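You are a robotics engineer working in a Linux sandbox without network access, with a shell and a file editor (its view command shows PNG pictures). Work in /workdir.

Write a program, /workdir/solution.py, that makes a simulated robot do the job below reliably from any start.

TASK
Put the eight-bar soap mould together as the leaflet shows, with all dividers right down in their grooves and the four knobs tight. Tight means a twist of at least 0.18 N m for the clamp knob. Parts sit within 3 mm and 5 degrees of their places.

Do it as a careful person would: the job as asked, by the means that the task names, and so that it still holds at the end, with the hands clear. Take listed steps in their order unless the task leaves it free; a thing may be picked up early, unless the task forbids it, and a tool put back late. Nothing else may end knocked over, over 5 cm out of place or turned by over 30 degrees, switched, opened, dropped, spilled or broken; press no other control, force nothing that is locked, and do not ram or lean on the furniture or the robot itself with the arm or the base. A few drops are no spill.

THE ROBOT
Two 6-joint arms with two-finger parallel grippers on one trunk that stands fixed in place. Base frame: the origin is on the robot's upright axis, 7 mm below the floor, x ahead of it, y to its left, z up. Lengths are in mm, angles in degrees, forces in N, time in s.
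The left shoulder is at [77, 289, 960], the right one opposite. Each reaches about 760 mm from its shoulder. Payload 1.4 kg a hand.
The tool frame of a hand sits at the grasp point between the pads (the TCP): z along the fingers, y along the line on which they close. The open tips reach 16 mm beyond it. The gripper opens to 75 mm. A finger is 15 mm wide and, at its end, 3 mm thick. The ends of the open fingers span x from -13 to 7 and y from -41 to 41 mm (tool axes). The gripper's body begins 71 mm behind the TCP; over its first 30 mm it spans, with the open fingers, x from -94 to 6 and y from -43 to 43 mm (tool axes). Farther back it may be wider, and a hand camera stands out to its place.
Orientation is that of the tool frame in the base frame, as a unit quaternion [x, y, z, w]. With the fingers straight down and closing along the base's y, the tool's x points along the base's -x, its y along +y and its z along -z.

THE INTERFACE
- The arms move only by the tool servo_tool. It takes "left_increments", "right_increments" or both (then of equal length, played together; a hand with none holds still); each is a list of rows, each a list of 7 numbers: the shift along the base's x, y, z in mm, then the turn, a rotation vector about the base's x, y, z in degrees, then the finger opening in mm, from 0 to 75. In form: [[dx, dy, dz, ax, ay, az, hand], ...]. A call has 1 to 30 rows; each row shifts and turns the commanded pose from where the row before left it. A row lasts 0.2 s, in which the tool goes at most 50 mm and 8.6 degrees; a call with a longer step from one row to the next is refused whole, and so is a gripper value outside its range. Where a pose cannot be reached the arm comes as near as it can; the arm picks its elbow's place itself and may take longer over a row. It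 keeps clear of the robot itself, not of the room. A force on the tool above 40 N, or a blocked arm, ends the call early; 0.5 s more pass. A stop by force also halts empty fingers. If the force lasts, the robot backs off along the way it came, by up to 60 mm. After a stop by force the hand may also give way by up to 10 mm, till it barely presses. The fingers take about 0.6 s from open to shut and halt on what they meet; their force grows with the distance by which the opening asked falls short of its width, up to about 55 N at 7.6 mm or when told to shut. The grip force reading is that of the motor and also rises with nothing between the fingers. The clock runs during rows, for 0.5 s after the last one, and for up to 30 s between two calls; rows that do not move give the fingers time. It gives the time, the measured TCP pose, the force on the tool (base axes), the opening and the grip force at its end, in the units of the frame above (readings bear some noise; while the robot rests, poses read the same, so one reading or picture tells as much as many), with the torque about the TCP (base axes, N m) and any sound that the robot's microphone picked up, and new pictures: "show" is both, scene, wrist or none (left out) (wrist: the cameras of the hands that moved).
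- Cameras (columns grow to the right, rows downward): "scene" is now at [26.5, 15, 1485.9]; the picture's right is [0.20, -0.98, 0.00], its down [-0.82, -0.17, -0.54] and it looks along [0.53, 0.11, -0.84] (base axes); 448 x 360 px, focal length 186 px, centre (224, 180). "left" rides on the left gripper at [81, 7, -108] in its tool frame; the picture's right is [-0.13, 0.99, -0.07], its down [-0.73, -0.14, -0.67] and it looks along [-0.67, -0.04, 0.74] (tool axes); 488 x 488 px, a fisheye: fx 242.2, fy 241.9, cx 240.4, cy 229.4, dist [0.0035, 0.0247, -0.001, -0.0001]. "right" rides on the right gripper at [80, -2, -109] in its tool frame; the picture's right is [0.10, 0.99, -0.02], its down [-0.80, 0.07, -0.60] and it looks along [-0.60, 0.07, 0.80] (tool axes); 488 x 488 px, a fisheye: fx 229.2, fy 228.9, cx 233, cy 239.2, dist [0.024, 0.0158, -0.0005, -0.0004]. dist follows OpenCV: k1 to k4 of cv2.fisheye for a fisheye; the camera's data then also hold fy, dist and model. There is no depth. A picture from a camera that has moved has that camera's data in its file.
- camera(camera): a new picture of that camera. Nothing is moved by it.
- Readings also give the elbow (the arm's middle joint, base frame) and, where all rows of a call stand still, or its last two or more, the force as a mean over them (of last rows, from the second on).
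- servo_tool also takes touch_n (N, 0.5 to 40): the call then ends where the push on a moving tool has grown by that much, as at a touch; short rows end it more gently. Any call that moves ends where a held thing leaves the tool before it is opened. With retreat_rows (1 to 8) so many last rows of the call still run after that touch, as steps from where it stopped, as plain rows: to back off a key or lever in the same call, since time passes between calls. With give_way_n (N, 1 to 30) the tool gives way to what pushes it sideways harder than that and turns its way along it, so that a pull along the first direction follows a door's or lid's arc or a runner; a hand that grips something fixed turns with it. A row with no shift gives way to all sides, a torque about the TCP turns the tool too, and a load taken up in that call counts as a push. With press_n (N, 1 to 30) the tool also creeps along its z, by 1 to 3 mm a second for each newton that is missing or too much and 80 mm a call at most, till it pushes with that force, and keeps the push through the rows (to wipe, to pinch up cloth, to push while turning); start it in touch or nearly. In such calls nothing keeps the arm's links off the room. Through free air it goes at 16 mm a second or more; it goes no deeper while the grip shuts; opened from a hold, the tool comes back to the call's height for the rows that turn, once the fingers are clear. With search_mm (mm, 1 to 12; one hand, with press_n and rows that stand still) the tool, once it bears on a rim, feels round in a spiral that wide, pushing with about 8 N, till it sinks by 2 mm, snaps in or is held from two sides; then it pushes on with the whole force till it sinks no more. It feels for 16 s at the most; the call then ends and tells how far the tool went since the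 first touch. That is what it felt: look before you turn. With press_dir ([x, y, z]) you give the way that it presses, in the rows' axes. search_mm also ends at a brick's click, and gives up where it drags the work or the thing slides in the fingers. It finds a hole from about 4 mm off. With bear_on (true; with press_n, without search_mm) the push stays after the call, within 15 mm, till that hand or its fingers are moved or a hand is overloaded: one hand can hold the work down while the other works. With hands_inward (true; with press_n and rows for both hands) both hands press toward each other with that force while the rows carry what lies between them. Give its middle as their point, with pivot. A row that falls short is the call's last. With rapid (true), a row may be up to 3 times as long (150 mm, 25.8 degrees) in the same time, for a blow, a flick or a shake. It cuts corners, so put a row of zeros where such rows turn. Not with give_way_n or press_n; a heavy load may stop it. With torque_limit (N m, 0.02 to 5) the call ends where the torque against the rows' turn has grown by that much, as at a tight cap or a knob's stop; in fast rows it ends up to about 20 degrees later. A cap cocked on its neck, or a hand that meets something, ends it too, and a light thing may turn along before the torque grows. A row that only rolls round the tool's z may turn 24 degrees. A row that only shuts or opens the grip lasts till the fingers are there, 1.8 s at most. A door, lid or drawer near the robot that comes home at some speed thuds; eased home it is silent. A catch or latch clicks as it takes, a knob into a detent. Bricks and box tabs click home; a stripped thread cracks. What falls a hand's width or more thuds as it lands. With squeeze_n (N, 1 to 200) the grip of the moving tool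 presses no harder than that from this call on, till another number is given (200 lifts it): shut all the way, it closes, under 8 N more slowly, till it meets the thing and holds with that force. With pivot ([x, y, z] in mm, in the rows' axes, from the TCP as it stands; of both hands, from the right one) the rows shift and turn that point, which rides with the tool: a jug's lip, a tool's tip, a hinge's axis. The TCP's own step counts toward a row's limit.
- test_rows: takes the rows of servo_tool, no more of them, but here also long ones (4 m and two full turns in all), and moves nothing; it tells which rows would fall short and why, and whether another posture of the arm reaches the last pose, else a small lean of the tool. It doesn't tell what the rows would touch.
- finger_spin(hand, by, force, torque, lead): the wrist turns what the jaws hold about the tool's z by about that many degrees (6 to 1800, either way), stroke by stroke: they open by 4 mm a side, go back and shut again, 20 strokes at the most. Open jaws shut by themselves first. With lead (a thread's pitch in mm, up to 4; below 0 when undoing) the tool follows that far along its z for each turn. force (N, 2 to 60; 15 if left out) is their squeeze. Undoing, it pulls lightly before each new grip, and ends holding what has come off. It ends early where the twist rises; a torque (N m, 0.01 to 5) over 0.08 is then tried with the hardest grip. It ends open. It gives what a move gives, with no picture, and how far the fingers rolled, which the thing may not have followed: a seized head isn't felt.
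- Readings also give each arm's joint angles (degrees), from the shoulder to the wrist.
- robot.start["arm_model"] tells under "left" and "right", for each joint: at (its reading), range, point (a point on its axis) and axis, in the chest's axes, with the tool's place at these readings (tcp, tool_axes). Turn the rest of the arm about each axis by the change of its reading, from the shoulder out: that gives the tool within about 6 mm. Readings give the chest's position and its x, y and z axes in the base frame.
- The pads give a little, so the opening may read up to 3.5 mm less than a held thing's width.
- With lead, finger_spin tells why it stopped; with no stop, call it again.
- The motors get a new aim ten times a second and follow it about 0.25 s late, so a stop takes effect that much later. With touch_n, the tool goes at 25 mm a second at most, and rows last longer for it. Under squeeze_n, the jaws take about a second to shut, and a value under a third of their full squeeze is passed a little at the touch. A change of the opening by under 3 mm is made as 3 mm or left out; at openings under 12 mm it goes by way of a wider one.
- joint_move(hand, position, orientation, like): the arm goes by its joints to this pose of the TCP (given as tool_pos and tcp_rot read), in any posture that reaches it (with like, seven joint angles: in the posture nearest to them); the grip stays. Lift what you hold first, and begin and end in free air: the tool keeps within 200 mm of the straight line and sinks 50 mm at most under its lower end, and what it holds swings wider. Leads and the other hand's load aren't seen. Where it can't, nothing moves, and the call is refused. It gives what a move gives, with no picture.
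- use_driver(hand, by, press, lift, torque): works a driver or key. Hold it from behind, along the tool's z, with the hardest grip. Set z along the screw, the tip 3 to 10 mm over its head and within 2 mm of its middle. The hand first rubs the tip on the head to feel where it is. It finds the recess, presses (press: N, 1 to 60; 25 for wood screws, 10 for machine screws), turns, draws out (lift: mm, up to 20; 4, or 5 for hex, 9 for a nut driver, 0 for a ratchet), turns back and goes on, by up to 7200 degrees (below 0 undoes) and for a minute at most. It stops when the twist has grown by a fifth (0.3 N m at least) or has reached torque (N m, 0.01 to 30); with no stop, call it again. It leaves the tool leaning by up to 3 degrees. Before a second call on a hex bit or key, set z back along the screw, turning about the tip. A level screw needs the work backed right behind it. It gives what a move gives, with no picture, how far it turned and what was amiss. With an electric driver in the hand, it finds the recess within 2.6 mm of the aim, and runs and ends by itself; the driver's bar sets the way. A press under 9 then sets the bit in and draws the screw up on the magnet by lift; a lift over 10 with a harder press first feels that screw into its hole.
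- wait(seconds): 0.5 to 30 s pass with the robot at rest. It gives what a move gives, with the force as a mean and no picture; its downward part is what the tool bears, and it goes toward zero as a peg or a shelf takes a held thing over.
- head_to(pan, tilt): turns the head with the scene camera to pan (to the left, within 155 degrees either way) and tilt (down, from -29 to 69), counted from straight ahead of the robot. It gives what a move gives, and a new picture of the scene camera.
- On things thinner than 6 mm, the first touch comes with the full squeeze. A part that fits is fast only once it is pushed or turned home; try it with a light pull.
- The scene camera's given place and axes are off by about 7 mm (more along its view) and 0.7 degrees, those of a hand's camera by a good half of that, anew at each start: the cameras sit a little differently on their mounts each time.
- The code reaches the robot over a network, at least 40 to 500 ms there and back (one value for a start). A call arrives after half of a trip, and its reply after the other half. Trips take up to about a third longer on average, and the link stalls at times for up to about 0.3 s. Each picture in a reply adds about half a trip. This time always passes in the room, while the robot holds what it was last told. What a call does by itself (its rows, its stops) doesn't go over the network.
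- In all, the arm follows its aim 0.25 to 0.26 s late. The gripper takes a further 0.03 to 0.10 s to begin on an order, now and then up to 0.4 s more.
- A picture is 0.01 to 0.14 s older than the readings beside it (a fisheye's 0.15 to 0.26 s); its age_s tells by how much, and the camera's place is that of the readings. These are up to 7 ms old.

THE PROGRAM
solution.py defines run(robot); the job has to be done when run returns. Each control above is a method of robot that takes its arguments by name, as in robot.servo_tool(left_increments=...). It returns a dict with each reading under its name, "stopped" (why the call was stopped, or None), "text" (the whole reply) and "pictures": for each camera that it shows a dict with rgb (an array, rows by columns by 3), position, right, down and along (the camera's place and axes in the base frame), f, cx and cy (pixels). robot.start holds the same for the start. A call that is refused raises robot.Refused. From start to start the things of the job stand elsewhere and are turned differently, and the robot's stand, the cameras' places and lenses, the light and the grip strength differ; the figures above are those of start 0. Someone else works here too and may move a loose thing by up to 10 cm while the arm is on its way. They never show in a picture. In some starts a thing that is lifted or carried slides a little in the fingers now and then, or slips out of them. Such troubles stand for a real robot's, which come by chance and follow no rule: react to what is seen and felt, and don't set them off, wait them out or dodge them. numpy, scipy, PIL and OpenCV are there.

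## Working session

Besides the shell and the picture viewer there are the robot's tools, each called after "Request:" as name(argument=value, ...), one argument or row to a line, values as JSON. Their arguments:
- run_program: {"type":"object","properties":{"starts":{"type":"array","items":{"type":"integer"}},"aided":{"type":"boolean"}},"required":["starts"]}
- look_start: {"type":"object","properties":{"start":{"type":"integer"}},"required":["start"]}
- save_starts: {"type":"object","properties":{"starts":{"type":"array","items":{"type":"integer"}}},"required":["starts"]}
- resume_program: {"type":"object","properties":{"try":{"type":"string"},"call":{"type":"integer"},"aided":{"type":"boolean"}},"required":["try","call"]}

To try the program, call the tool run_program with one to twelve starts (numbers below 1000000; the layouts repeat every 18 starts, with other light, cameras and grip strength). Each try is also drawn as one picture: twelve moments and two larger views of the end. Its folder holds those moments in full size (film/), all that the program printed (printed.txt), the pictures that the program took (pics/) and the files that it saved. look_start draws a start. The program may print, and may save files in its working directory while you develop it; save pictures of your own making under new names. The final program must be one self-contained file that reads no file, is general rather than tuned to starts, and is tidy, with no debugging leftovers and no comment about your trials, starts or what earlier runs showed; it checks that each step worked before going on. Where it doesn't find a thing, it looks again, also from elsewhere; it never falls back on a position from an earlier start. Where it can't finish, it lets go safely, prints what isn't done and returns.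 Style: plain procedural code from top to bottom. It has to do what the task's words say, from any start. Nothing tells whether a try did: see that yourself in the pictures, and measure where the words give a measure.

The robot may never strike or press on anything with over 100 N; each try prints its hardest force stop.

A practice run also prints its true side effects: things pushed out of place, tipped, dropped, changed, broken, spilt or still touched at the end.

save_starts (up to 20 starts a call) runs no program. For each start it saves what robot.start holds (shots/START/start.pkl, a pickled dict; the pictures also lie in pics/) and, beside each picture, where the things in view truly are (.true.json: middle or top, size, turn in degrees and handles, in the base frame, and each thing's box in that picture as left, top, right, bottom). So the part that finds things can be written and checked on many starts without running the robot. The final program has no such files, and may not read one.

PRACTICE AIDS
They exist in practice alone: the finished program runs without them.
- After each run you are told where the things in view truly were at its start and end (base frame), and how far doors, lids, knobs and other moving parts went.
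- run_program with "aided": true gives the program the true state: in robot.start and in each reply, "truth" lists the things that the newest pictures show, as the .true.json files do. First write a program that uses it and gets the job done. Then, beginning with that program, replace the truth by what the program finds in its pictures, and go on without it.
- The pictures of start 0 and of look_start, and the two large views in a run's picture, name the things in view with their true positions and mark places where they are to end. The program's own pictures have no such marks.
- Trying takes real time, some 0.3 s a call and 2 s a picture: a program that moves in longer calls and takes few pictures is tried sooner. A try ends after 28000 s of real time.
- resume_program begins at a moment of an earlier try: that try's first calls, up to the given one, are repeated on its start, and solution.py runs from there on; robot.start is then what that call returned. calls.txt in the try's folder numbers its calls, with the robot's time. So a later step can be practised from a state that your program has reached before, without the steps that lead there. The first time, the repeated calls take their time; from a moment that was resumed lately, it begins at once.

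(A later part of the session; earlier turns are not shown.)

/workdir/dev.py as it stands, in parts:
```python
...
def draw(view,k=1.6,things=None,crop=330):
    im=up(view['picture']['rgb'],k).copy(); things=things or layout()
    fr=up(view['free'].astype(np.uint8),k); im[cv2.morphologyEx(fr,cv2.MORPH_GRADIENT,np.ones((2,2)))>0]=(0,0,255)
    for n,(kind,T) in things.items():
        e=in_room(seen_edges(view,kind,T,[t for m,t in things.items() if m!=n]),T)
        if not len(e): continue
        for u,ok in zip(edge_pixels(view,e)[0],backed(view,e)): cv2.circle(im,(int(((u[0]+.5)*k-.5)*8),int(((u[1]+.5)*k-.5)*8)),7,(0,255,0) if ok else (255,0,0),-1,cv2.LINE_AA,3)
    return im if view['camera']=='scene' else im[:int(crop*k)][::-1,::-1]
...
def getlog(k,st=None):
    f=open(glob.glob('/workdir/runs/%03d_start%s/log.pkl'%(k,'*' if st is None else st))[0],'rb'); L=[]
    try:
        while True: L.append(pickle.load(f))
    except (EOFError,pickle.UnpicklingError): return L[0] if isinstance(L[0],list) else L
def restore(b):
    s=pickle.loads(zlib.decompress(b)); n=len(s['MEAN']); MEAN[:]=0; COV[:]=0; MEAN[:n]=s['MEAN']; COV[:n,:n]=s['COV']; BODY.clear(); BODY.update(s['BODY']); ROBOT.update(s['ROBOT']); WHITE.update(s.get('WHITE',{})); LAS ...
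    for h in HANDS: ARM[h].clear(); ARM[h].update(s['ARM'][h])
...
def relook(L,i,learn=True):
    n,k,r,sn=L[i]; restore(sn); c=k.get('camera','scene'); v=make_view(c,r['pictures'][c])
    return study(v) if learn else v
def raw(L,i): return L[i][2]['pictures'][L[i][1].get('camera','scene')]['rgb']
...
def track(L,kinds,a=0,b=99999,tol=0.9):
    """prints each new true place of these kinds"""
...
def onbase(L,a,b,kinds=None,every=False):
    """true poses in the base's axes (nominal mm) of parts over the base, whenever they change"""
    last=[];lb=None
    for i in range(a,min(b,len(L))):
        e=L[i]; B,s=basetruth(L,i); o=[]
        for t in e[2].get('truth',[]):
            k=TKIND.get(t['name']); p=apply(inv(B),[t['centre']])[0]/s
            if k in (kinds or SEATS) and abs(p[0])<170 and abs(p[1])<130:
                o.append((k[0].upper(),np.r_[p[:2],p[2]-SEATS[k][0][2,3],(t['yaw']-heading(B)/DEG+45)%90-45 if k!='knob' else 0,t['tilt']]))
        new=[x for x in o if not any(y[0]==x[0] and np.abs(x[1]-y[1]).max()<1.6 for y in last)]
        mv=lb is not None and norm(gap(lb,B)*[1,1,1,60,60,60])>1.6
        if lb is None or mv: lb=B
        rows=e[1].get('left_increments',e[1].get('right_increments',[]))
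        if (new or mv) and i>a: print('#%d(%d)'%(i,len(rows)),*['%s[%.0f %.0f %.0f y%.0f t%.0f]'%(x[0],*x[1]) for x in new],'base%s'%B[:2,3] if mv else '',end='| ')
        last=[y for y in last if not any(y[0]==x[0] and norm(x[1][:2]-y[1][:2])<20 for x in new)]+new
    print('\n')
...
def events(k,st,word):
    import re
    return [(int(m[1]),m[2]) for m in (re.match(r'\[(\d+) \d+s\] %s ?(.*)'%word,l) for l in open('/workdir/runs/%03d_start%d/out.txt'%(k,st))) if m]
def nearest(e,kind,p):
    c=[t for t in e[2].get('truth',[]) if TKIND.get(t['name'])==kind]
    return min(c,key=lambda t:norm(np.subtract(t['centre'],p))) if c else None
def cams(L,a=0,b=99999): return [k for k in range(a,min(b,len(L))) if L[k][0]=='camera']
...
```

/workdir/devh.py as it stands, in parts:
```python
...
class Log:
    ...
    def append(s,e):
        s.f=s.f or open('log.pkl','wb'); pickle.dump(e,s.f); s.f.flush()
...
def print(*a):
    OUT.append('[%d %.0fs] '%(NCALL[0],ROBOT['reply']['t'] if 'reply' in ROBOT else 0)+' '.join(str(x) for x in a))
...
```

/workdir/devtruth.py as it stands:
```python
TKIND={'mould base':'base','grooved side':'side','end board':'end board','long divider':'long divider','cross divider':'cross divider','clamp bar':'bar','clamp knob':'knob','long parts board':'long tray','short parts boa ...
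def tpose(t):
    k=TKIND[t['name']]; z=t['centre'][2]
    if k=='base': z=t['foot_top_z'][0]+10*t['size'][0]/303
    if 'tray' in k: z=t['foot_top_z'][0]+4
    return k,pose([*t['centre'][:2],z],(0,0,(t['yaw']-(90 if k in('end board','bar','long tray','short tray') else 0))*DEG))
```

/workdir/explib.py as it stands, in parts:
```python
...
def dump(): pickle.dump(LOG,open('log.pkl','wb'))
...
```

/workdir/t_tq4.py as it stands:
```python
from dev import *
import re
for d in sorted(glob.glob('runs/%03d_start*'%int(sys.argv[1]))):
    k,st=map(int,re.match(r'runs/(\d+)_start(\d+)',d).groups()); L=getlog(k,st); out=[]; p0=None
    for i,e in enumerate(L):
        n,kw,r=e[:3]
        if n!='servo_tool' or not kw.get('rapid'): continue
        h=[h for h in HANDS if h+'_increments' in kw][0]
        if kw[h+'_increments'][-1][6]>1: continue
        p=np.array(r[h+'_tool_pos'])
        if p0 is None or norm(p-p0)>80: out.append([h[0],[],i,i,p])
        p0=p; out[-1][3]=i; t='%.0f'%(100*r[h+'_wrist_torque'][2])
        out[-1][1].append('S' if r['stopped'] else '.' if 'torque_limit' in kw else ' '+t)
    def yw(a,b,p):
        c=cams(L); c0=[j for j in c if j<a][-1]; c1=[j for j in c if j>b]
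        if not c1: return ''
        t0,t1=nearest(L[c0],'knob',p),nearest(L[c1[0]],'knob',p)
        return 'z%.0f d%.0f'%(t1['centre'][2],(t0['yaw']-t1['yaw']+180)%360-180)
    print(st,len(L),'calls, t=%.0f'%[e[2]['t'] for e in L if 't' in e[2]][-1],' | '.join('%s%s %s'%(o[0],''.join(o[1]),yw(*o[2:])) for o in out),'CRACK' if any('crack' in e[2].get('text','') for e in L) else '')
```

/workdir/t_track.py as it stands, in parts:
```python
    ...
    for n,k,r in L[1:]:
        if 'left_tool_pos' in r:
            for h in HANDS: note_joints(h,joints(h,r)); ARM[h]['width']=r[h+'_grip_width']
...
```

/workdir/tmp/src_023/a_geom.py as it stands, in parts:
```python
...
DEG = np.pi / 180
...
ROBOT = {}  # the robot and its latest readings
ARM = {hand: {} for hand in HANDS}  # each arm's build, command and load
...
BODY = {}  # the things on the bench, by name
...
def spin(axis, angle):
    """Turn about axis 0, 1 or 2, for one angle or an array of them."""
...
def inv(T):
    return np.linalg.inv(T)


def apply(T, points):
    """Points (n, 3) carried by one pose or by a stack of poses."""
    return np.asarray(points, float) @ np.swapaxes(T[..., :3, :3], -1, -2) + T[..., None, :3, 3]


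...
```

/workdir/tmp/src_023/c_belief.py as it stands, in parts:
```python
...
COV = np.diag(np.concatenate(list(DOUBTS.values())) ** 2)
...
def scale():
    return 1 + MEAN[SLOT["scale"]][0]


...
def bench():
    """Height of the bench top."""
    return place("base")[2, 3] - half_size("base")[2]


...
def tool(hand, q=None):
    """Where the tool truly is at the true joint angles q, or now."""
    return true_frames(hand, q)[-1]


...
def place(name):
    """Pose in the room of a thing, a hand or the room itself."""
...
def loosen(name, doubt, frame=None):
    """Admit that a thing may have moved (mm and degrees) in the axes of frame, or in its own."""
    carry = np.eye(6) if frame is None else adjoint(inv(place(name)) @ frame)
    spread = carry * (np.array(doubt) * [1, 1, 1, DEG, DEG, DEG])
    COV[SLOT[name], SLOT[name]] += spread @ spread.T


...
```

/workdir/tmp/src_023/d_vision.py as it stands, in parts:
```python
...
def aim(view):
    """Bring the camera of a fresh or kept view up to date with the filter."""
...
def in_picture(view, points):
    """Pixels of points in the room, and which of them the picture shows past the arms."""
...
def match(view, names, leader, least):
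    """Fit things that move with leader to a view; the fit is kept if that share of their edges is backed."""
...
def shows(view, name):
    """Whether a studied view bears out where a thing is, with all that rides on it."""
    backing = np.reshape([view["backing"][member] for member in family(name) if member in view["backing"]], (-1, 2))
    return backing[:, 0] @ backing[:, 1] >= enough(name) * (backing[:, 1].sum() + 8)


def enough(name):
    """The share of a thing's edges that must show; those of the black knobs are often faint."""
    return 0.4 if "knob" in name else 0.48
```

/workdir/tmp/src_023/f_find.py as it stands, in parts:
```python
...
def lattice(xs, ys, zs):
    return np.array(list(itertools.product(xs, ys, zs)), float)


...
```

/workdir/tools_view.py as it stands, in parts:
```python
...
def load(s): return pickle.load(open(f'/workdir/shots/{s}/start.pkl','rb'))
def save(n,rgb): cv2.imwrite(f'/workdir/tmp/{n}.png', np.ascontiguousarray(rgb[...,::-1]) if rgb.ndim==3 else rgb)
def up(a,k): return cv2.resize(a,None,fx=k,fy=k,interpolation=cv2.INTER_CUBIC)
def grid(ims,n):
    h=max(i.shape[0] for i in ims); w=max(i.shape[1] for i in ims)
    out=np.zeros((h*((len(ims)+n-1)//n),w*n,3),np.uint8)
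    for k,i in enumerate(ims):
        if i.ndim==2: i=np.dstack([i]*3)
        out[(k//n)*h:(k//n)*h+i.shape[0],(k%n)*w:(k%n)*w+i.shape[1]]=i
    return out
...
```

```bash
cd /workdir && sed -i "s/        return 'z%.0f d/        if not t0 or not t1: return ''\n        return 'z%.0f d/" t_tq4.py && python t_tq4.py 27; cat > t_dr.py <<'E'
from dev import *
ims=[]
for st,a,b in ((104,648,668),(125,890,910)):
    L=getlog(27,st); print(st)
    for i in range(a,b):
        n,kw,r=L[i][:3]
        if n=='camera':
            v=relook(L,i); nm='knob 4' if st==104 else 'knob 3'
            if nm not in BODY: continue
            T=place(nm); t=nearest(L[i],'knob',T[:3,3])
            print(' ',i,'cam bel',T[:3,3].round(),T[:3,2].round(2),'true',t['centre'],t['tilt'],t['yaw'],np.round(v['backing'].get(nm,(0,0)),2))
            im=np.ascontiguousarray(draw(v,2.2,{nm:('knob',T)})[0:380,350:730]); cv2.putText(im,str(i),(5,25),0,.9,(255,255,0),2); ims.append(im)
        elif 'left_increments' in kw: print(' ',i,len(kw['left_increments']),np.round(r['left_tool_pos']),'z',Rotation.from_quat(r['left_tcp_rot']).as_matrix()[:,2].round(1),'w',r['left_grip_width'],np.round(r['left_force']),r['stopped'] or '','THUD' if 'thud' in r['text'] else '')
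    track(L,['knob'],b,b+300,3)
save('a',grid(ims,3))
E
python t_dr.py | cut -c1-900
```

```text
104 1930 calls, t=4201 l.........S 32 z820 d130 | l..........S 40  | r..........S 29 47  
105 1010 calls, t=2336 l.........S 24 40 z829 d51 | l.........S 32 z829 d-7 | l..........S 40 z829 d-37 | lS 8 6...............S 35 z829 d5 | l 32 z829 d0 | l 39 z829 d8 | l 39 z829 d4 | l 48 z829 d6 
123 1010 calls, t=2380 l.........S 37 z829 d3 | l.........S 31 41 z829 d0 | l.........S 40 z829 d8 | l...............S 6 8S 28 37 z829 d11 | l 15 41 z829 d5 | l 35 z829 d2 | l 22 45 z829 d3 | l 42 z829 d5 
125 1775 calls, t=4202 l........S 21 20 30 34 z819 d-84 | l.........S 34 z819 d10 | l..................S 19 45 z819 d31 
142 1118 calls, t=2586 l........S 37 z823 d-117 | l........S 35 z823 d-180 | r.................S 40 z823 d-81 | l............................S 30 41 z823 d-99 | l 38 z823 d1 | l 47 z823 d7 | r 52 z823 d7 | l 43 z823 d7 
97 918 calls, t=2133 l...........S 40 z829 d-35 | l..........S 29 41 z829 d-38 | l..........S 32 z829 d-52 | l...........S 33 25 33 z829 d8 | l 50 z829 d5 | l 38 z829 d4 | l 43 z829 d7 
104
  648 cam bel [ 331. -215.  741.] [-0.67  0.24  0.71] true [343.0, -213.0, 749.0] 41 -59.0 [0 0]
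  649 10 [448. -12. 887.] z [ 0.4 -0.  -0.9] w 74.8 [-4.  4. -1.]  
  650 10 [ 332. -218.  839.] z [ 0.6 -0.2 -0.8] w 74.8 [-1.  3. -0.]  
  651 cam bel [ 331. -217.  743.] [-0.64  0.27  0.72] true [343.0, -213.0, 749.0] 41 -59.0 [ 0.62 81.  ]
  652 6 [ 331. -226.  806.] z [ 0.6 -0.3 -0.8] w 41.8 [0. 2. 1.]  
  653 cam bel [ 331. -216.  744.] [-0.65  0.22  0.73] true [343.0, -213.0, 749.0] 41 -59.0 [ 0.51 74.  ]
  654 11 [ 332. -218.  802.] z [ 0.6 -0.2 -0.8] w 41.8 [-0. -1. -0.]  
  655 11 [ 332. -218.  764.] z [ 0.6 -0.2 -0.8] w 41.8 [-0.  2.  2.]  
  656 11 [ 333. -220.  765.] z [ 0.6 -0.2 -0.8] w 41.8 [ 0.  1. -1.]  
  657 7 [ 333. -220.  764.] z [ 0.6 -0.2 -0.8] w 30.1 [ 1. -3.  1.]  
  658 11 [ 332. -218.  823.] z [ 0.6 -0.2 -0.8] w 30.1 [ 1.  0. -2.]  
  659 cam bel [ 329. -215.  800.] [-0.65  0.24  0.72] true [342.0, -213.0, 807.0] 39 -61.0 [ 0.3 46. ]
  660 12 [ 455. -114. 1009.] z [ 0.8 -0.1 -0.6] w 30.1 [ 2. -3.  1.]  
  661 17 [374.  47. 946.] z [ 0.   0.2 -1. ] w 29.5 [ 2. -2.  1.]  
  662 10 [ 289. -183.  842.] z [-0.1 -0.1 -1. ] w 29.5 [-3.  6.  0.]  
  663 15 [ 292. -181.  771.] z [-0.1 -0.1 -1. ] w 29.5 [-1.  0.  1.]  
  664 2 [ 291. -180.  770.] z [-0.1 -0.1 -1. ] w 29.5 [-4.  5.  0.]  
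  665 2 [ 292. -180.  768.] z [-0.1 -0.1 -1. ] w 39.4 [ 0. -0.  0.]  
  666 8 [ 291. -179.  824.] z [-0.1 -0.1 -1. ] w 39.4 [-0.  1. -1.]  THUD
  667 2 [ 291. -179.  824.] z [-0.1 -0.1 -1. ] w 75.0 [ 0.  1. -1.]  

125
  890 cam bel [ 388. -221.  750.] [-0.69 -0.16  0.7 ] true [392.0, -224.0, 751.0] 40 173.0 [0 0]
  891 8 [469. -87. 892.] z [ 0.5 -0.1 -0.8] w 74.9 [ 2. -2.  0.]  
  892 8 [ 350. -206.  832.] z [ 0.5 -0.2 -0.9] w 74.9 [0. 2. 0.]  
  893 cam bel [ 389. -221.  750.] [-0.77 -0.12  0.63] true [392.0, -224.0, 751.0] 40 173.0 [ 0.8 82. ]
  894 6 [ 361. -218.  796.] z [ 0.6 -0.3 -0.8] w 35.9 [0. 0. 2.]  
  895 cam bel [ 390. -221.  751.] [-0.78 -0.12  0.61] true [392.0, -224.0, 751.0] 40 173.0 [ 0.72 82.  ]
  896 11 [ 365. -216.  796.] z [ 0.6 -0.2 -0.8] w 35.9 [-1.  2. -0.]  
  897 11 [ 364. -218.  798.] z [ 0.6 -0.2 -0.8] w 35.9 [-0.  1.  0.]  
  898 11 [ 366. -221.  801.] z [ 0.6 -0.3 -0.8] w 35.9 [-1.  2.  0.]  
  899 10 [ 378. -229.  776.] z [ 0.6 -0.2 -0.8] w 35.9 [-3.  5.  4.]  
  900 11 [ 379. -237.  779.] z [ 0.6 -0.3 -0.8] w 35.9 [-1.  2.  2.]  
  901 6 [ 379. -237.  779.] z [ 0.6 -0.3 -0.8] w 27.6 [-1.  1.  0.]  
  902 11 [ 376. -231.  832.] z [ 0.6 -0.2 -0.8] w 27.6 [ 0.  0. -2.]  
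  903 cam bel [ 389. -218.  806.] [-0.78 -0.14  0.61] true [389.0, -227.0, 804.0] 44 149.0 [ 0.36 53.  ]
  904 12 [ 341. -187.  847.] z [-0.2 -0.4 -0.9] w 27.6 [-4.  4.  0.]  
  905 14 [ 336. -189.  778.] z [-0.3 -0.4 -0.9] w 27.6 [-0.  1.  1.]  
  906 2 [ 337. -190.  777.] z [-0.3 -0.4 -0.9] w 27.6 [1. 0. 2.]  
  907 2 [ 336. -188.  774.] z [-0.3 -0.4 -0.9] w 37.4 [-1.  1.  0.]  
  908 8 [ 334. -186.  825.] z [-0.3 -0.4 -0.9] w 37.4 [ 0.  1. -1.]  THUD
  909 2 [ 334. -186.  827.] z [-0.3 -0.4 -0.9] w 74.5 [ 2. -2. -1.]  
#914 knob [507. -63.  14.] [-4.0, 31.0] -24; 
```

View /workdir/tmp/a.png

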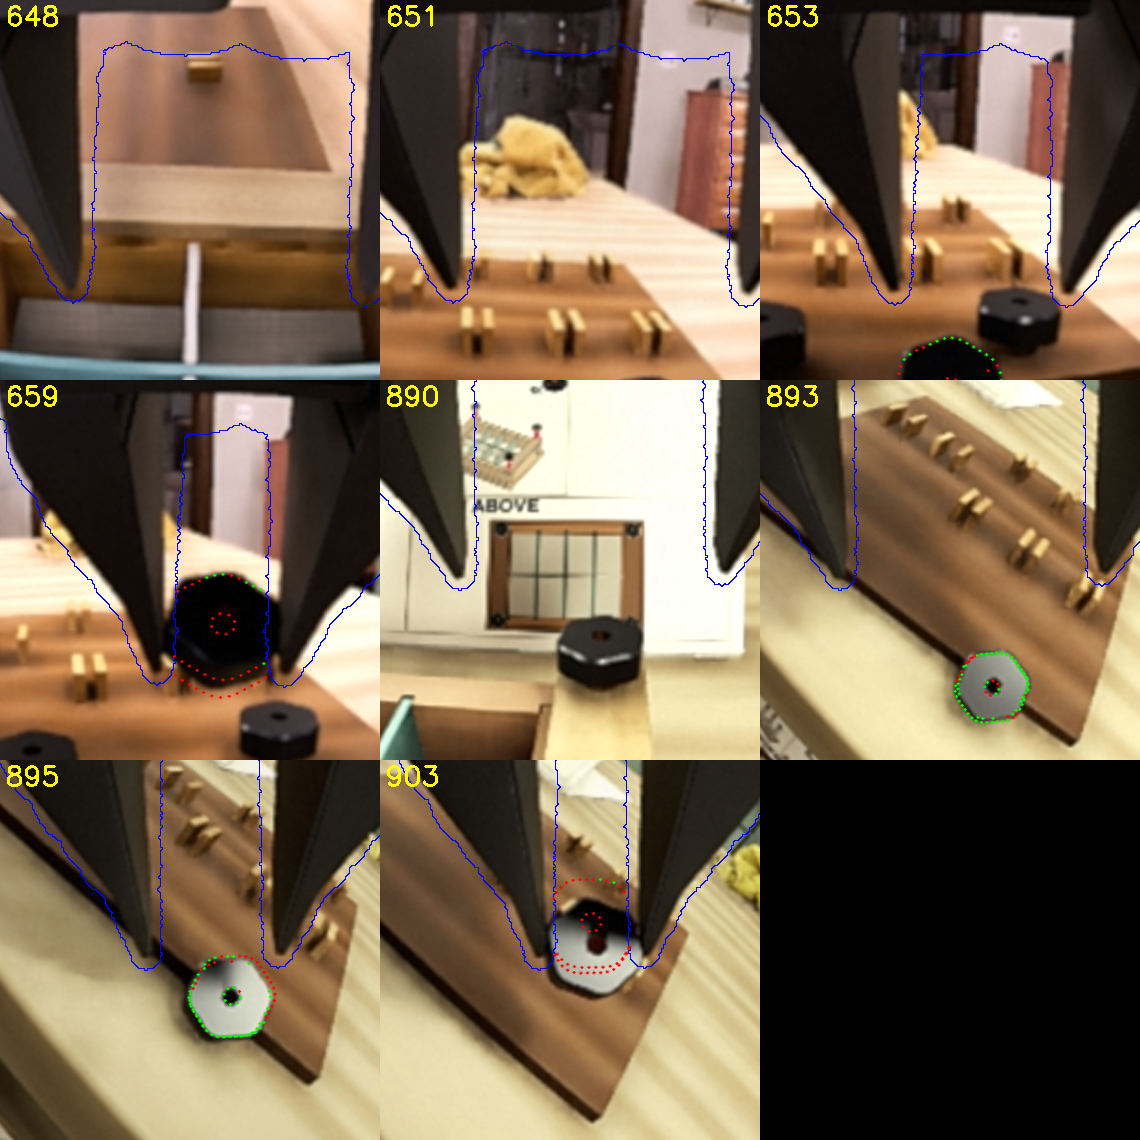

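```bash
cd /workdir && sed -n '/^def best_step/,$p' src/d_vision.py; sed -n 75,100p src/b_shapes.py; grep -n "bench edge" -B3 -A6 src/[a-eg]_*.py | cut -c1-150
```

```text
def best_step(sightings, middle, spread, tries):
    """The step about middle, drawn from spread (6 by n), that best lays edge samples on their views' edges."""
    prepared, widest = [], 0
    for view, edges in sightings:
        edges = edges[RNG.permutation(len(edges))[:max(150, 450 // len(sightings))]]
        _, normals, slope = edge_pixels(view, edges)
        arms = edges[:, :3] - middle
        widest = max(widest, np.percentile(norm(np.c_[slope, np.cross(arms, slope)] @ spread), 80))
        layer = np.round(np.arctan2(normals[:, 1], normals[:, 0]) * 12 / np.pi).astype(int) % 12
        prepared.append((view, np.float32(arms), layer))

    def merit(draws, level):
        steps = draws @ spread.T
        turns = Rotation.from_rotvec(steps[:, 3:]).as_matrix()
        total = 0
        for view, arms, layer in prepared:
            back, chart = inv(view["pose"]), edge_maps(view)[level]
            local = (np.float32(back[:3, :3] @ turns).reshape(-1, 3) @ arms.T).reshape(len(steps), 3, -1)
            local += np.float32(apply(back, middle + steps[:, :3]))[..., None]
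            pixels = (project(view, local.transpose(0, 2, 1)) / 2 ** level + 0.5).astype(np.int32)
            index = pixels[..., 1].clip(0, len(chart) - 1) * chart.shape[1] + pixels[..., 0].clip(0, chart.shape[1] - 1)
            total = total + chart.ravel()[index * 12 + layer].sum(1, dtype=np.float32)
        return total / sum(len(arms) for _, arms, _ in prepared) - 0.002 * np.sum(draws ** 2, 1)

    levels = [2, 2, 1, 1, 1, 0, 0, 0, 0] if widest > 8 else [1, 1, 0, 0, 0, 0] if widest > 2.5 else [0, 0, 0, 0]
    size = spread.shape[1]
    draws = RNG.normal(size=(tries, size)) * np.linspace(0, 2, tries)[:, None] ** 0.5
    for age, level in enumerate(levels):
        best = draws[np.argsort(-merit(draws, level))[:20]]
        a, b, c = best[RNG.integers(0, 20, (3, tries // 3))]
        draws = a + (b - c) * RNG.uniform(0, 0.7, (len(a), 1)) + RNG.normal(size=a.shape) * 0.12 * 0.7 ** age
        draws += RNG.normal(size=a.shape) * (RNG.random(a.shape) < 0.06)
        draws = np.vstack([best, draws])
    return spread @ draws[0]


def relative_slope(view, name, middle):
    """How a thing moves against the camera, as a step about middle, with each number in the filter."""
    return adjoint(pose(-middle)) @ (place_slope(name) - view_slope(view))


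def blur_of(view, slope, edges):
    """By how many pixels edge samples in the room may be off, given their slope."""
    pull = edge_pixels(view, edges)[2]
    rows = np.c_[pull, np.cross(edges[:, :3], pull)]
    return np.sqrt(np.percentile(np.sum(rows @ (slope @ COV @ slope.T) * rows, 1), 95))


def snap(view, name, edges, tries):
    """Search widely for the edge samples that move with a thing, and shift the belief to the best place."""
    middle = edges[:, :3].mean(0)
    slope = relative_slope(view, name, middle)
    units = np.array([1, 1, 1, 100, 100, 100])
    doubt = slope @ COV @ slope.T + np.diag(1e-4 / units ** 2)
    sizes, ways = np.linalg.eigh(doubt * np.outer(units, units))
    step = best_step([(view, edges)], middle, ways * np.sqrt(sizes.clip(0)) / units[:, None], tries)
    wanted = inv(view["pose"]) @ nudge(pose(middle), step) @ pose(-middle) @ place(name)
    for _ in range(3):
        rest = pose(-middle) @ view["pose"] @ wanted @ inv(place(name)) @ pose(middle)
        MEAN[:] += COV @ slope.T @ np.linalg.solve(doubt, gap(np.eye(4), rest))
        aim(view)


def visible_things(view, names):
    """The edge samples in view of each of those things that shows at all."""
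    things, found = layout(), {}
    for name in names:
        others = [thing for other, thing in things.items() if other != name]
        edges = seen_edges(view, *things[name], others)
        if len(edges) >= 12:
            found[name] = edges
    return found


def settle(view, things, prior):
    """Shift the belief till the things' edge samples lie on the nearest edges; gives the new covariance."""
    rough = True
    for turn in range(7):
        terms, camera = [], view_slope(view)
        for name, local in things.items():
            T = place(name)
            edges = in_room(local, T)
            pixels, normals, pull = edge_pixels(view, edges)
            miss, clear = nearest_edges(view, pixels, normals)
            rows = np.c_[pull, np.cross(edges[:, :3], pull), np.sum(pull * (local[:, :3] @ T[:3, :3].T), 1),
                         normals, np.sum(normals * (pixels - view["centre"]), 1)]
            slope = np.vstack([place_slope(name) - camera, np.zeros((4, len(MEAN)))])
            slope[6, SLOT["scale"]] = 1
            slope[7:, SLOT[view["camera"], "lens"]] = np.eye(3)
            noise = np.hypot(0.8 + 1.6 * glare(view, pixels), 0.5 * norm(pull))
            terms.append((rows / noise[:, None], slope, miss / noise, clear))
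        start = MEAN.copy()
        for width in (2.5, 1.5, 0.9) if rough else (0.6, 0.4):
            firmness, force = np.zeros_like(COV), np.zeros_like(MEAN)
            for rows, slope, miss, clear in terms:
                weight = clear / (1 + ((miss - rows @ (slope @ (MEAN - start))) / width) ** 2) ** 1.5
                firmness += slope.T @ (rows.T * weight @ rows) @ slope
                force += slope.T @ (rows.T @ (weight * (miss + rows @ (slope @ (start - prior)))))
            after = np.linalg.solve(np.eye(len(MEAN)) + COV @ firmness, COV)
            MEAN[:] = prior + after @ force
        aim(view)
        if not rough:
            return (after + after.T) / 2
        rough = turn < 5 and max(np.abs(rows @ (slope @ (MEAN - start))).max() for rows, slope, _, _ in terms) > 0.7


def match(view, names, leader, least):
    """Fit things that move with leader to a view; the fit is kept if that share of their edges is backed."""
    prior, fits = MEAN.copy(), []
    for attempt in range(3):
        MEAN[:] = prior
        aim(view)
        things, blur = visible_things(view, names), 0.0
        if things:
            edges = np.vstack([in_room(local, place(name)) for name, local in things.items()])
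            blur = blur_of(view, place_slope(leader) - view_slope(view), edges)
        if blur > 0.8:
            snap(view, leader, edges, 1200 if blur < 25 else 3600)
            things = visible_things(view, names)
        if things:
            after = settle(view, things, prior)
            hits = {name: backed(view, in_room(local, place(name))) for name, local in things.items()}
            share = sum(hit.sum() for hit in hits.values()) / (sum(map(len, hits.values())) + 8)
            fits.append((share, MEAN.copy(), after, hits))
        if blur < 3 or (fits and fits[-1][0] > 0.75):
            break
    share, mean, after, hits = max(fits, key=lambda fit: fit[0], default=(0, prior, COV, {}))
    view["backing"].update({name: (hit.mean(), len(hit)) for name, hit in hits.items()})
    MEAN[:], COV[:] = (mean, after) if share >= least else (prior, COV)
    aim(view)
    return share >= least


def study(view):
    """Learn from a fresh view: first from the things whose places are well known, then from each of the others."""
    things = visible_things(view, [name for name in BODY if name not in FURNISHINGS])
    leaders = [name for name in BODY if BODY[name]["parent"] != "base" and set(family(name)) & set(things)]
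    leaders.sort(key=lambda name: -sum(len(things.get(member, ())) for member in family(name)))
    standing = [name for name in leaders if BODY[name]["parent"] is None]
    edges = {name: np.vstack([in_room(things[member], place(member)) for member in family(name) if member in things])
             for name in standing}
    slopes = {name: place_slope(name) for name in standing}
    groups = [[anchor] + [name for name in standing if name != anchor
                          and blur_of(view, slopes[name] - slopes[anchor], edges[name]) < 1.2]
              for anchor in standing[:3]]
    steady = max(groups, key=lambda group: sum(len(edges[name]) for name in group), default=[])
    if steady and not match(view, [member for name in steady for member in family(name)], steady[0], 0.48):
        steady = []
    for name in leaders:
        if name not in steady and sum(len(things.get(member, ())) for member in family(name)) >= 20:
            match(view, family(name), name, enough(name))
    return view


def glare(view, pixels):
    """Near 1 where overexposure spreads across edges."""
    return cv2.remap(view["glare"], np.float32(pixels)[None], None, cv2.INTER_LINEAR)[0]


def shows(view, name):
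    """Whether a studied view bears out where a thing is, with all that rides on it."""
    backing = np.reshape([view["backing"][member] for member in family(name) if member in view["backing"]], (-1, 2))
    return backing[:, 0] @ backing[:, 1] >= enough(name) * (backing[:, 1].sum() + 8)


def enough(name):
    """The share of a thing's edges that must show; those of the black knobs are often faint."""
    return 0.4 if "knob" in name else 0.48
    for kind, edges in more.items():
        shapes[kind]["edges"] = np.vstack([shapes[kind]["edges"], *edges])
    shapes["base"]["half"] = np.array([151.5, 108.5, 10])
    studs = np.stack([STUDS - (3, 3, 70), STUDS + (3, 3, 0)], 1)
    shapes["base"]["solids"] = np.vstack([[[-shapes["base"]["half"], shapes["base"]["half"]]], studs])
    head = [ring(0, 0, 9, 3, 8), *(ring(0, 0, z, 14.7, 42, 0.5) for z in (8.8, -2.6))]
    boss = [ring(0, 0, -9, 7.1, 18), *(line((0, 0, -9), (0, 0, -3), 2, r) for r in (-7.1, 7.1))]
    bulk = ((13.3, 5.5, -2.6), (10.2, 10.2, -2.6), (5.5, 13.3, -2.6), (4.9, 4.9, -9))
    shapes["knob"]["edges"] = np.vstack(head + boss)
    shapes["knob"]["boxes"] = np.array([[(-x, -y, z), (x, y, 9)] for x, y, z in bulk])
    shapes["knob"]["solids"] = np.array([[(-x, -y, -9), (x, y, 9)] for x, y in ((15, 6), (11.5, 11.5), (6, 15))])
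    return shapes


def make_hand_balls():
    """Balls that fill a shut hand: middle, radius, and the way each one goes as the fingers open."""
    level = [-60, -50, -40, -30, -20, -10, 0, 16]
    back = [-94, -90, -65, -50, -38, -28, -19, -4]
    thick = [23.5, 23.3, 20, 16, 11.5, 7, 5.3, 2.6]
    balls = []
    for z in (14.6, 11.5, 8, 4, 0, -4, -9, -14, -20, -28, -38, -50):
        r = np.interp(z, level, thick) / 2
        rear = np.interp(z, level, back)
        for x in np.linspace(6 - r, rear + r, int((6 - rear) / max(3, 1.4 * r))):
            balls += [(x, side * r, z, r, side) for side in (-1, 1)]
    balls += [(x, y, -75, 16, 0) for x in (-87, -61, -35, -9) for y in (-30, -10, 10, 30)]
src/g_plan.py-153-    for x, y, degrees in itertools.product(range(0, -71, -7), (0, -10, 10, -20, 20, -30, 30), range(-20, 21, 4)):
src/g_plan.py-154-        way = np.array([nudge(base, share * np.array([x, y, 0, 0, 0, degrees * DEG])) for share in (0.3, 0.65, 1)])
src/g_plan.py-155-        cost = (x * x + y * y) / 30 ** 2 + (degrees / 10) ** 2
src/g_plan.py:156:        on_bench = apply(inv(ROBOT["bench edge"]) @ way[-1], rim)[:, 0].min() > 0
src/g_plan.py-157-        if cost < lowest and on_bench and clearance(apply(way, rim), 4, boxes).min() >= least - 1:
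src/g_plan.py-158-            cost += reach_cost(way[-1], holds)
src/g_plan.py-159-            if cost < lowest:
src/g_plan.py-160-                best, lowest = way[-1], cost
src/g_plan.py-161-    return best
src/g_plan.py-162-
```

```bash
cd /workdir && cat > t_kl.py <<'E'
from dev import *
import re
OUT=[];PA=[]
for d in sorted(sum([glob.glob('runs/%03d_start*'%k) for k in (17,18,19,20,21,22,27)],[])):
    k,st=map(int,re.match(r'runs/(\d+)_start(\d+)',d).groups())
    if not os.path.exists(d+'/out.txt'): continue
    ev=events(k,st,'take knob'); pa=events(k,st,'put_away')
    if pa: PA.append((k,st,[p[0] for p in pa]))
    if not ev: continue
    L=getlog(k,st)
    for a,txt in ev:
        nm,h='knob '+txt.split()[0],txt.split()[1]
        for i in cams(L,a+1,a+20):
            restore(L[i][3])
            if nm in BODY and BODY[nm]['parent']==h:
                OUT.append((k,st,i,nm,h,L[i])); break
pickle.dump(OUT,open('tmp/kl.pkl','wb')); print(len(OUT),PA)
E
python t_kl.py; cat > t_kl2.py <<'E'
from dev import *
O=pickle.load(open('tmp/kl.pkl','rb')); R=[]
for k,st,i,nm,h,e in O:
    v=relook([e],0); s0=v['backing'].get(nm,(0,0)); t=nearest(e,'knob',place(nm)[:3,3]); P0=inv(tool(h))@place(nm)
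    frame,ways=tool(h)@spin(1,-33*DEG),np.array([1,.3,.3,.1,1,.1]); tr=[]
    for doubt in (4,12):
        share, cov = v["backing"].get(nm, (0, 0)), COV.copy()
        if share[0] < 0.6:
            loosen(nm, np.where(ways == 1, doubt, 4 * ways), frame)
            ok=match(v, [nm], nm, max(share[0] + 0.1, enough(nm) + 0.08)); tr.append(v['backing'][nm][0])
            if not ok: COV[:], v["backing"][nm] = cov, share
    s=v['backing'].get(nm,(0,0)); R.append((k,st,i,t['tilt'] if t else -1,*s0,max(tr,default=0),s[0]*s[1]/(s[1]+8),shows(v,nm),ARM[h]['width']/scale(),*(inv(tool(h))@place(nm))[:3,3]))
R=np.array(R); print(R[np.argsort(R[:,7])][:22]); print((R[:,3]>20).sum(),'tilted',np.median(R[R[:,3]>20],0),np.median(R[R[:,3]<20],0))
E
python t_kl2.py
```

```text
225 [(19, 38, [687]), (19, 39, [748, 1088, 1203]), (19, 43, [740, 859]), (19, 46, [462, 737, 857]), (20, 70, [1101]), (21, 48, [927]), (27, 104, [659]), (27, 125, [903])]
[[  27.    104.    659.     39.      0.26   46.      0.52    0.22    0.     30.57   -2.09    0.02   10.38]
 [  19.     39.    647.      1.      0.36   58.      0.41    0.32    0.     29.53    9.93    0.01    9.49]
 [  27.    125.    903.     44.      0.39   54.      0.55    0.34    0.     29.59   -6.45    0.1    18.08]
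 [  19.     39.    778.      1.      0.41   56.      0.48    0.36    0.     28.92    3.56   -0.     10.2 ]
 [  21.     48.    927.      7.      0.42   57.      0.51    0.37    0.     29.9     5.      0.04   10.86]
 [  21.     55.    752.      1.      0.47   59.      0.52    0.42    1.     29.54    6.06   -0.02   12.23]
 [  22.     82.    814.      3.      0.53   53.      0.58    0.46    1.     29.65    4.09    0.08    9.06]
 [  22.     78.    874.      1.      0.54   50.      0.66    0.47    1.     29.82    2.93   -0.07    7.5 ]
 [  19.     44.    780.      1.      0.54   56.      0.58    0.47    1.     29.47    5.46    0.02    9.02]
 [  20.     61.    724.      7.      0.56   45.      0.6     0.47    1.     29.98   -2.21   -0.12    9.2 ]
 [  22.     65.    661.      0.      0.56   45.      0.54    0.47    1.     30.4    -0.49    0.      9.05]
 [  21.     48.    954.      0.      0.55   55.      0.5     0.48    1.     28.75    6.48   -0.06    9.45]
 [  19.     36.    613.      2.      0.54   57.      0.61    0.48    1.     29.53    5.24    0.01   10.37]
 [  21.     54.    678.      0.      0.54   59.      0.57    0.48    1.     29.52    6.1     0.05    9.52]
 [  20.     71.    652.     42.      0.37   54.      0.56    0.48    1.     29.45    0.     -0.46   16.55]
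 [  21.    106.   1029.      0.      0.55   60.      0.6     0.49    1.     30.74    6.53   -0.05    7.72]
 [  27.    104.    553.      0.      0.58   43.      0.79    0.49    1.     29.37   -0.86    0.09   10.13]
 [  19.     41.    795.      1.      0.57   53.      0.66    0.49    1.     29.06    3.39    0.05   12.71]
 [  19.     46.    884.      1.      0.58   52.      0.58    0.5     1.     30.11    3.08   -0.06   10.41]
 [  20.     51.    461.      0.      0.6    42.      0.81    0.5     1.     29.43   -1.16   -0.      9.52]
 [  20.     64.    698.    180.      0.56   64.      0.61    0.5     1.     29.55   -2.36    0.2     7.58]
 [  22.     67.    835.      1.      0.6    45.      0.      0.51    1.     29.31   -6.33   -0.07   15.62]]
11 tilted [ 21.    71.   718.    41.     0.6   54.     0.52   0.52   1.    29.42  -0.69   0.02  11.73] [ 21.    57.5  694.5    0.     0.72  45.     0.     0.63   1.    29.52   0.93  -0.    10.09]
```

```bash
cd /workdir && cat > t_pa.py <<'E'
from dev import *
ims=[]
for st,i,p in ((104,659,(291,-180)),(125,903,(333,-193))):
    L=getlog(27,st); sc=raw(L,cams(L)[0]); v=relook(L,cams(L)[0],False); restore(L[i][3]); aim(v)
    E=ROBOT['bench edge']; print(st,'spot',apply(inv(E),[(*p,bench())])[0],'free',apply(inv(E),[(*ARM['left']['free spot'],bench())])[0],'tray',apply(inv(E),[place('short tray')[:3,3]])[0])
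    im=up(sc,4).copy()
    for u in in_picture(v,apply(E,lattice([0],np.arange(-500,500,20),[0])))[0]: cv2.circle(im,tuple((u*4+2).astype(int)),2,(0,255,0),-1)
    cv2.circle(im,tuple((in_picture(v,np.array([[*p,bench()]]))[0][0]*4+2).astype(int)),6,(255,0,0),2)
    ims.append(im[500:1000,600:1350])
save('a',grid(ims,2))
E
python t_pa.py; sed -n '/^def solids/,/^def wake/p' src/e_motion.py; sed -n '/^def access/,/^$/p;/^def strain/,/^$/p' src/g_plan.py
```

```text
104 spot [   8.16 -308.15   -5.2 ] free [  39.31 -342.11   -5.2 ] tray [ 183.32 -329.86   -1.84]
125 spot [   3.9  -328.45   -2.14] free [  45.27 -362.19   -2.14] tray [ 168.9  -282.63    1.27]
def solids(without=()):
    """Boxes to keep clear of: the pose that leads into each one's axes, and its two corners."""
    found = [(np.eye(4), np.array([(-2000, -2000, 0), (2000, 2000, bench() if "base" in BODY else 800)])),
             (np.eye(4), np.array([(-300, -405, 825), (158, 405, 925)])),
             (np.eye(4), np.array([(-300, -75, 0), (85, 75, 1600)]))]
    for kind, T in layout(without).values():
        extra = np.array([[-12], [12]]) * (kind == "leaflet")
        found += [(inv(T), box * scale() + extra) for box in SHAPE[kind]["solids"]]
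    return found


def clearance(middles, radii, boxes, most=40.0):
    """Least gap between the boxes and each set of balls (..., n, 3), counted up to most."""
    points = middles.reshape(-1, 3)
    radii = np.broadcast_to(radii, middles.shape[:-1]).ravel()
    gaps, floor = np.full(len(points), most), points[:, 2] - radii - most
    for back, (low, high) in boxes:
        rise = back[:3, 2]
        near = np.flatnonzero(floor < np.maximum(rise * low, rise * high).sum() - rise @ back[:3, 3])
        beyond = np.abs(apply(back, points[near]) - (low + high) / 2) - (high - low) / 2
        inside = np.minimum(np.maximum(np.maximum(beyond[:, 0], beyond[:, 1]), beyond[:, 2]), 0)
        beyond = np.maximum(beyond, 0)
        gaps[near] = np.minimum(gaps[near], np.sqrt(np.einsum("ij,ij->i", beyond, beyond)) + inside - radii[near])
    return gaps.reshape(middles.shape[:-1]).min(-1)


def ball_gap(middles, radii, other_middles, other_radii):
    """Least gap between each set of balls (..., n, 3) and one other set."""
    square = (np.sum(middles ** 2, -1)[..., None] + np.sum(other_middles ** 2, -1) - 2 * middles @ other_middles.T)
    return ((np.sqrt(np.abs(square)) - other_radii).min(-1) - radii).min(-1)


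def thing_balls(name):
    """Middles, in its own axes, and radii of balls that fill a thing."""
    half = half_size(name)
    radius = min(half.min(), 6.0)
    rows = [np.linspace(radius - h, h - radius, 1 + int(np.ceil((h - radius) / 4))) for h in half]
    middles = np.array(list(itertools.product(*rows)))
    return middles, np.full(len(middles), radius)


def load_of(hand):
    return next((name for name, body in BODY.items() if body["parent"] == hand), None)


def path_clearance(hand, path):
    """Least gap of an arm and its load to all else, in each posture."""
    middles, radii = arm_balls(hand, path, max(ARM[hand]["width"], ARM[hand]["opening"]))
    middles, radii = np.delete(middles, np.s_[-13:-10], -2), np.delete(radii, np.s_[-13:-10])
    load = load_of(hand)
    if load:
        carried, carried_radii = thing_balls(load)
        middles = np.concatenate([middles, apply(tool(hand, path) @ inv(tool(hand)) @ place(load), carried)], -2)
        radii = np.r_[radii, carried_radii]
    return np.minimum(clearance(middles, radii, solids([load])), ball_gap(middles, radii, *arm_balls(OTHER[hand])) - 10)


# ---------------------------------------------------------------- moving
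# The joints stick: each one trails its command by a lag that is learnt for both directions and added to it.

FIRST_LAG = np.array([[-0.35, -1.4, -0.7, -0.7, -0.6, -0.5], [0.35, 0.8, 0.7, 0.7, 0.6, 0.5]]) * DEG
STIFFNESS = np.array([80, 80, 80, 11, 11, 11.0])  # N m a radian


def read_joints(hand, reply):
    return inverse(hand, pose(reply[f"{hand}_tool_pos"], Rotation.from_quat(reply[f"{hand}_tcp_rot"]).as_rotvec()))[0]


def wake(robot):
def strain(hand, poses, rise=0.0):
    """How near the joints come to their limits at these tool poses and rise mm above them; inf: out of reach."""
    room = np.minimum(reach(hand, poses)[1], reach(hand, raised(poses, rise))[1]) / DEG
    return np.where(room > 3, (np.maximum(14 - room, 0) / 8) ** 2, np.inf)

def access(hand, name, spots, held, rise, slack=4.0):
    """Cost of each grip on the part at each spot, coming from above with slack mm beside each finger."""
    poses = spots[:, None] @ held
    slant = poses[..., 2, 2] + 1
    cost = np.where(slant < 0.55, strain(hand, poses, rise) + (8 * np.maximum(slant - 0.25, 0)) ** 2, np.inf)
    able = np.isfinite(cost)
    if able.any():
        openings = np.broadcast_to(grip_width(BODY[name]["kind"], held), able.shape)[able] + 2 * slack
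        boxes = solids([name])
        room = finger_room(shift(z=3) @ poses[able], openings, boxes)
        cost[able] += np.where(room > -3.5, 0.3 * np.maximum(3 - room, 0) ** 2, np.inf)
    return cost
```

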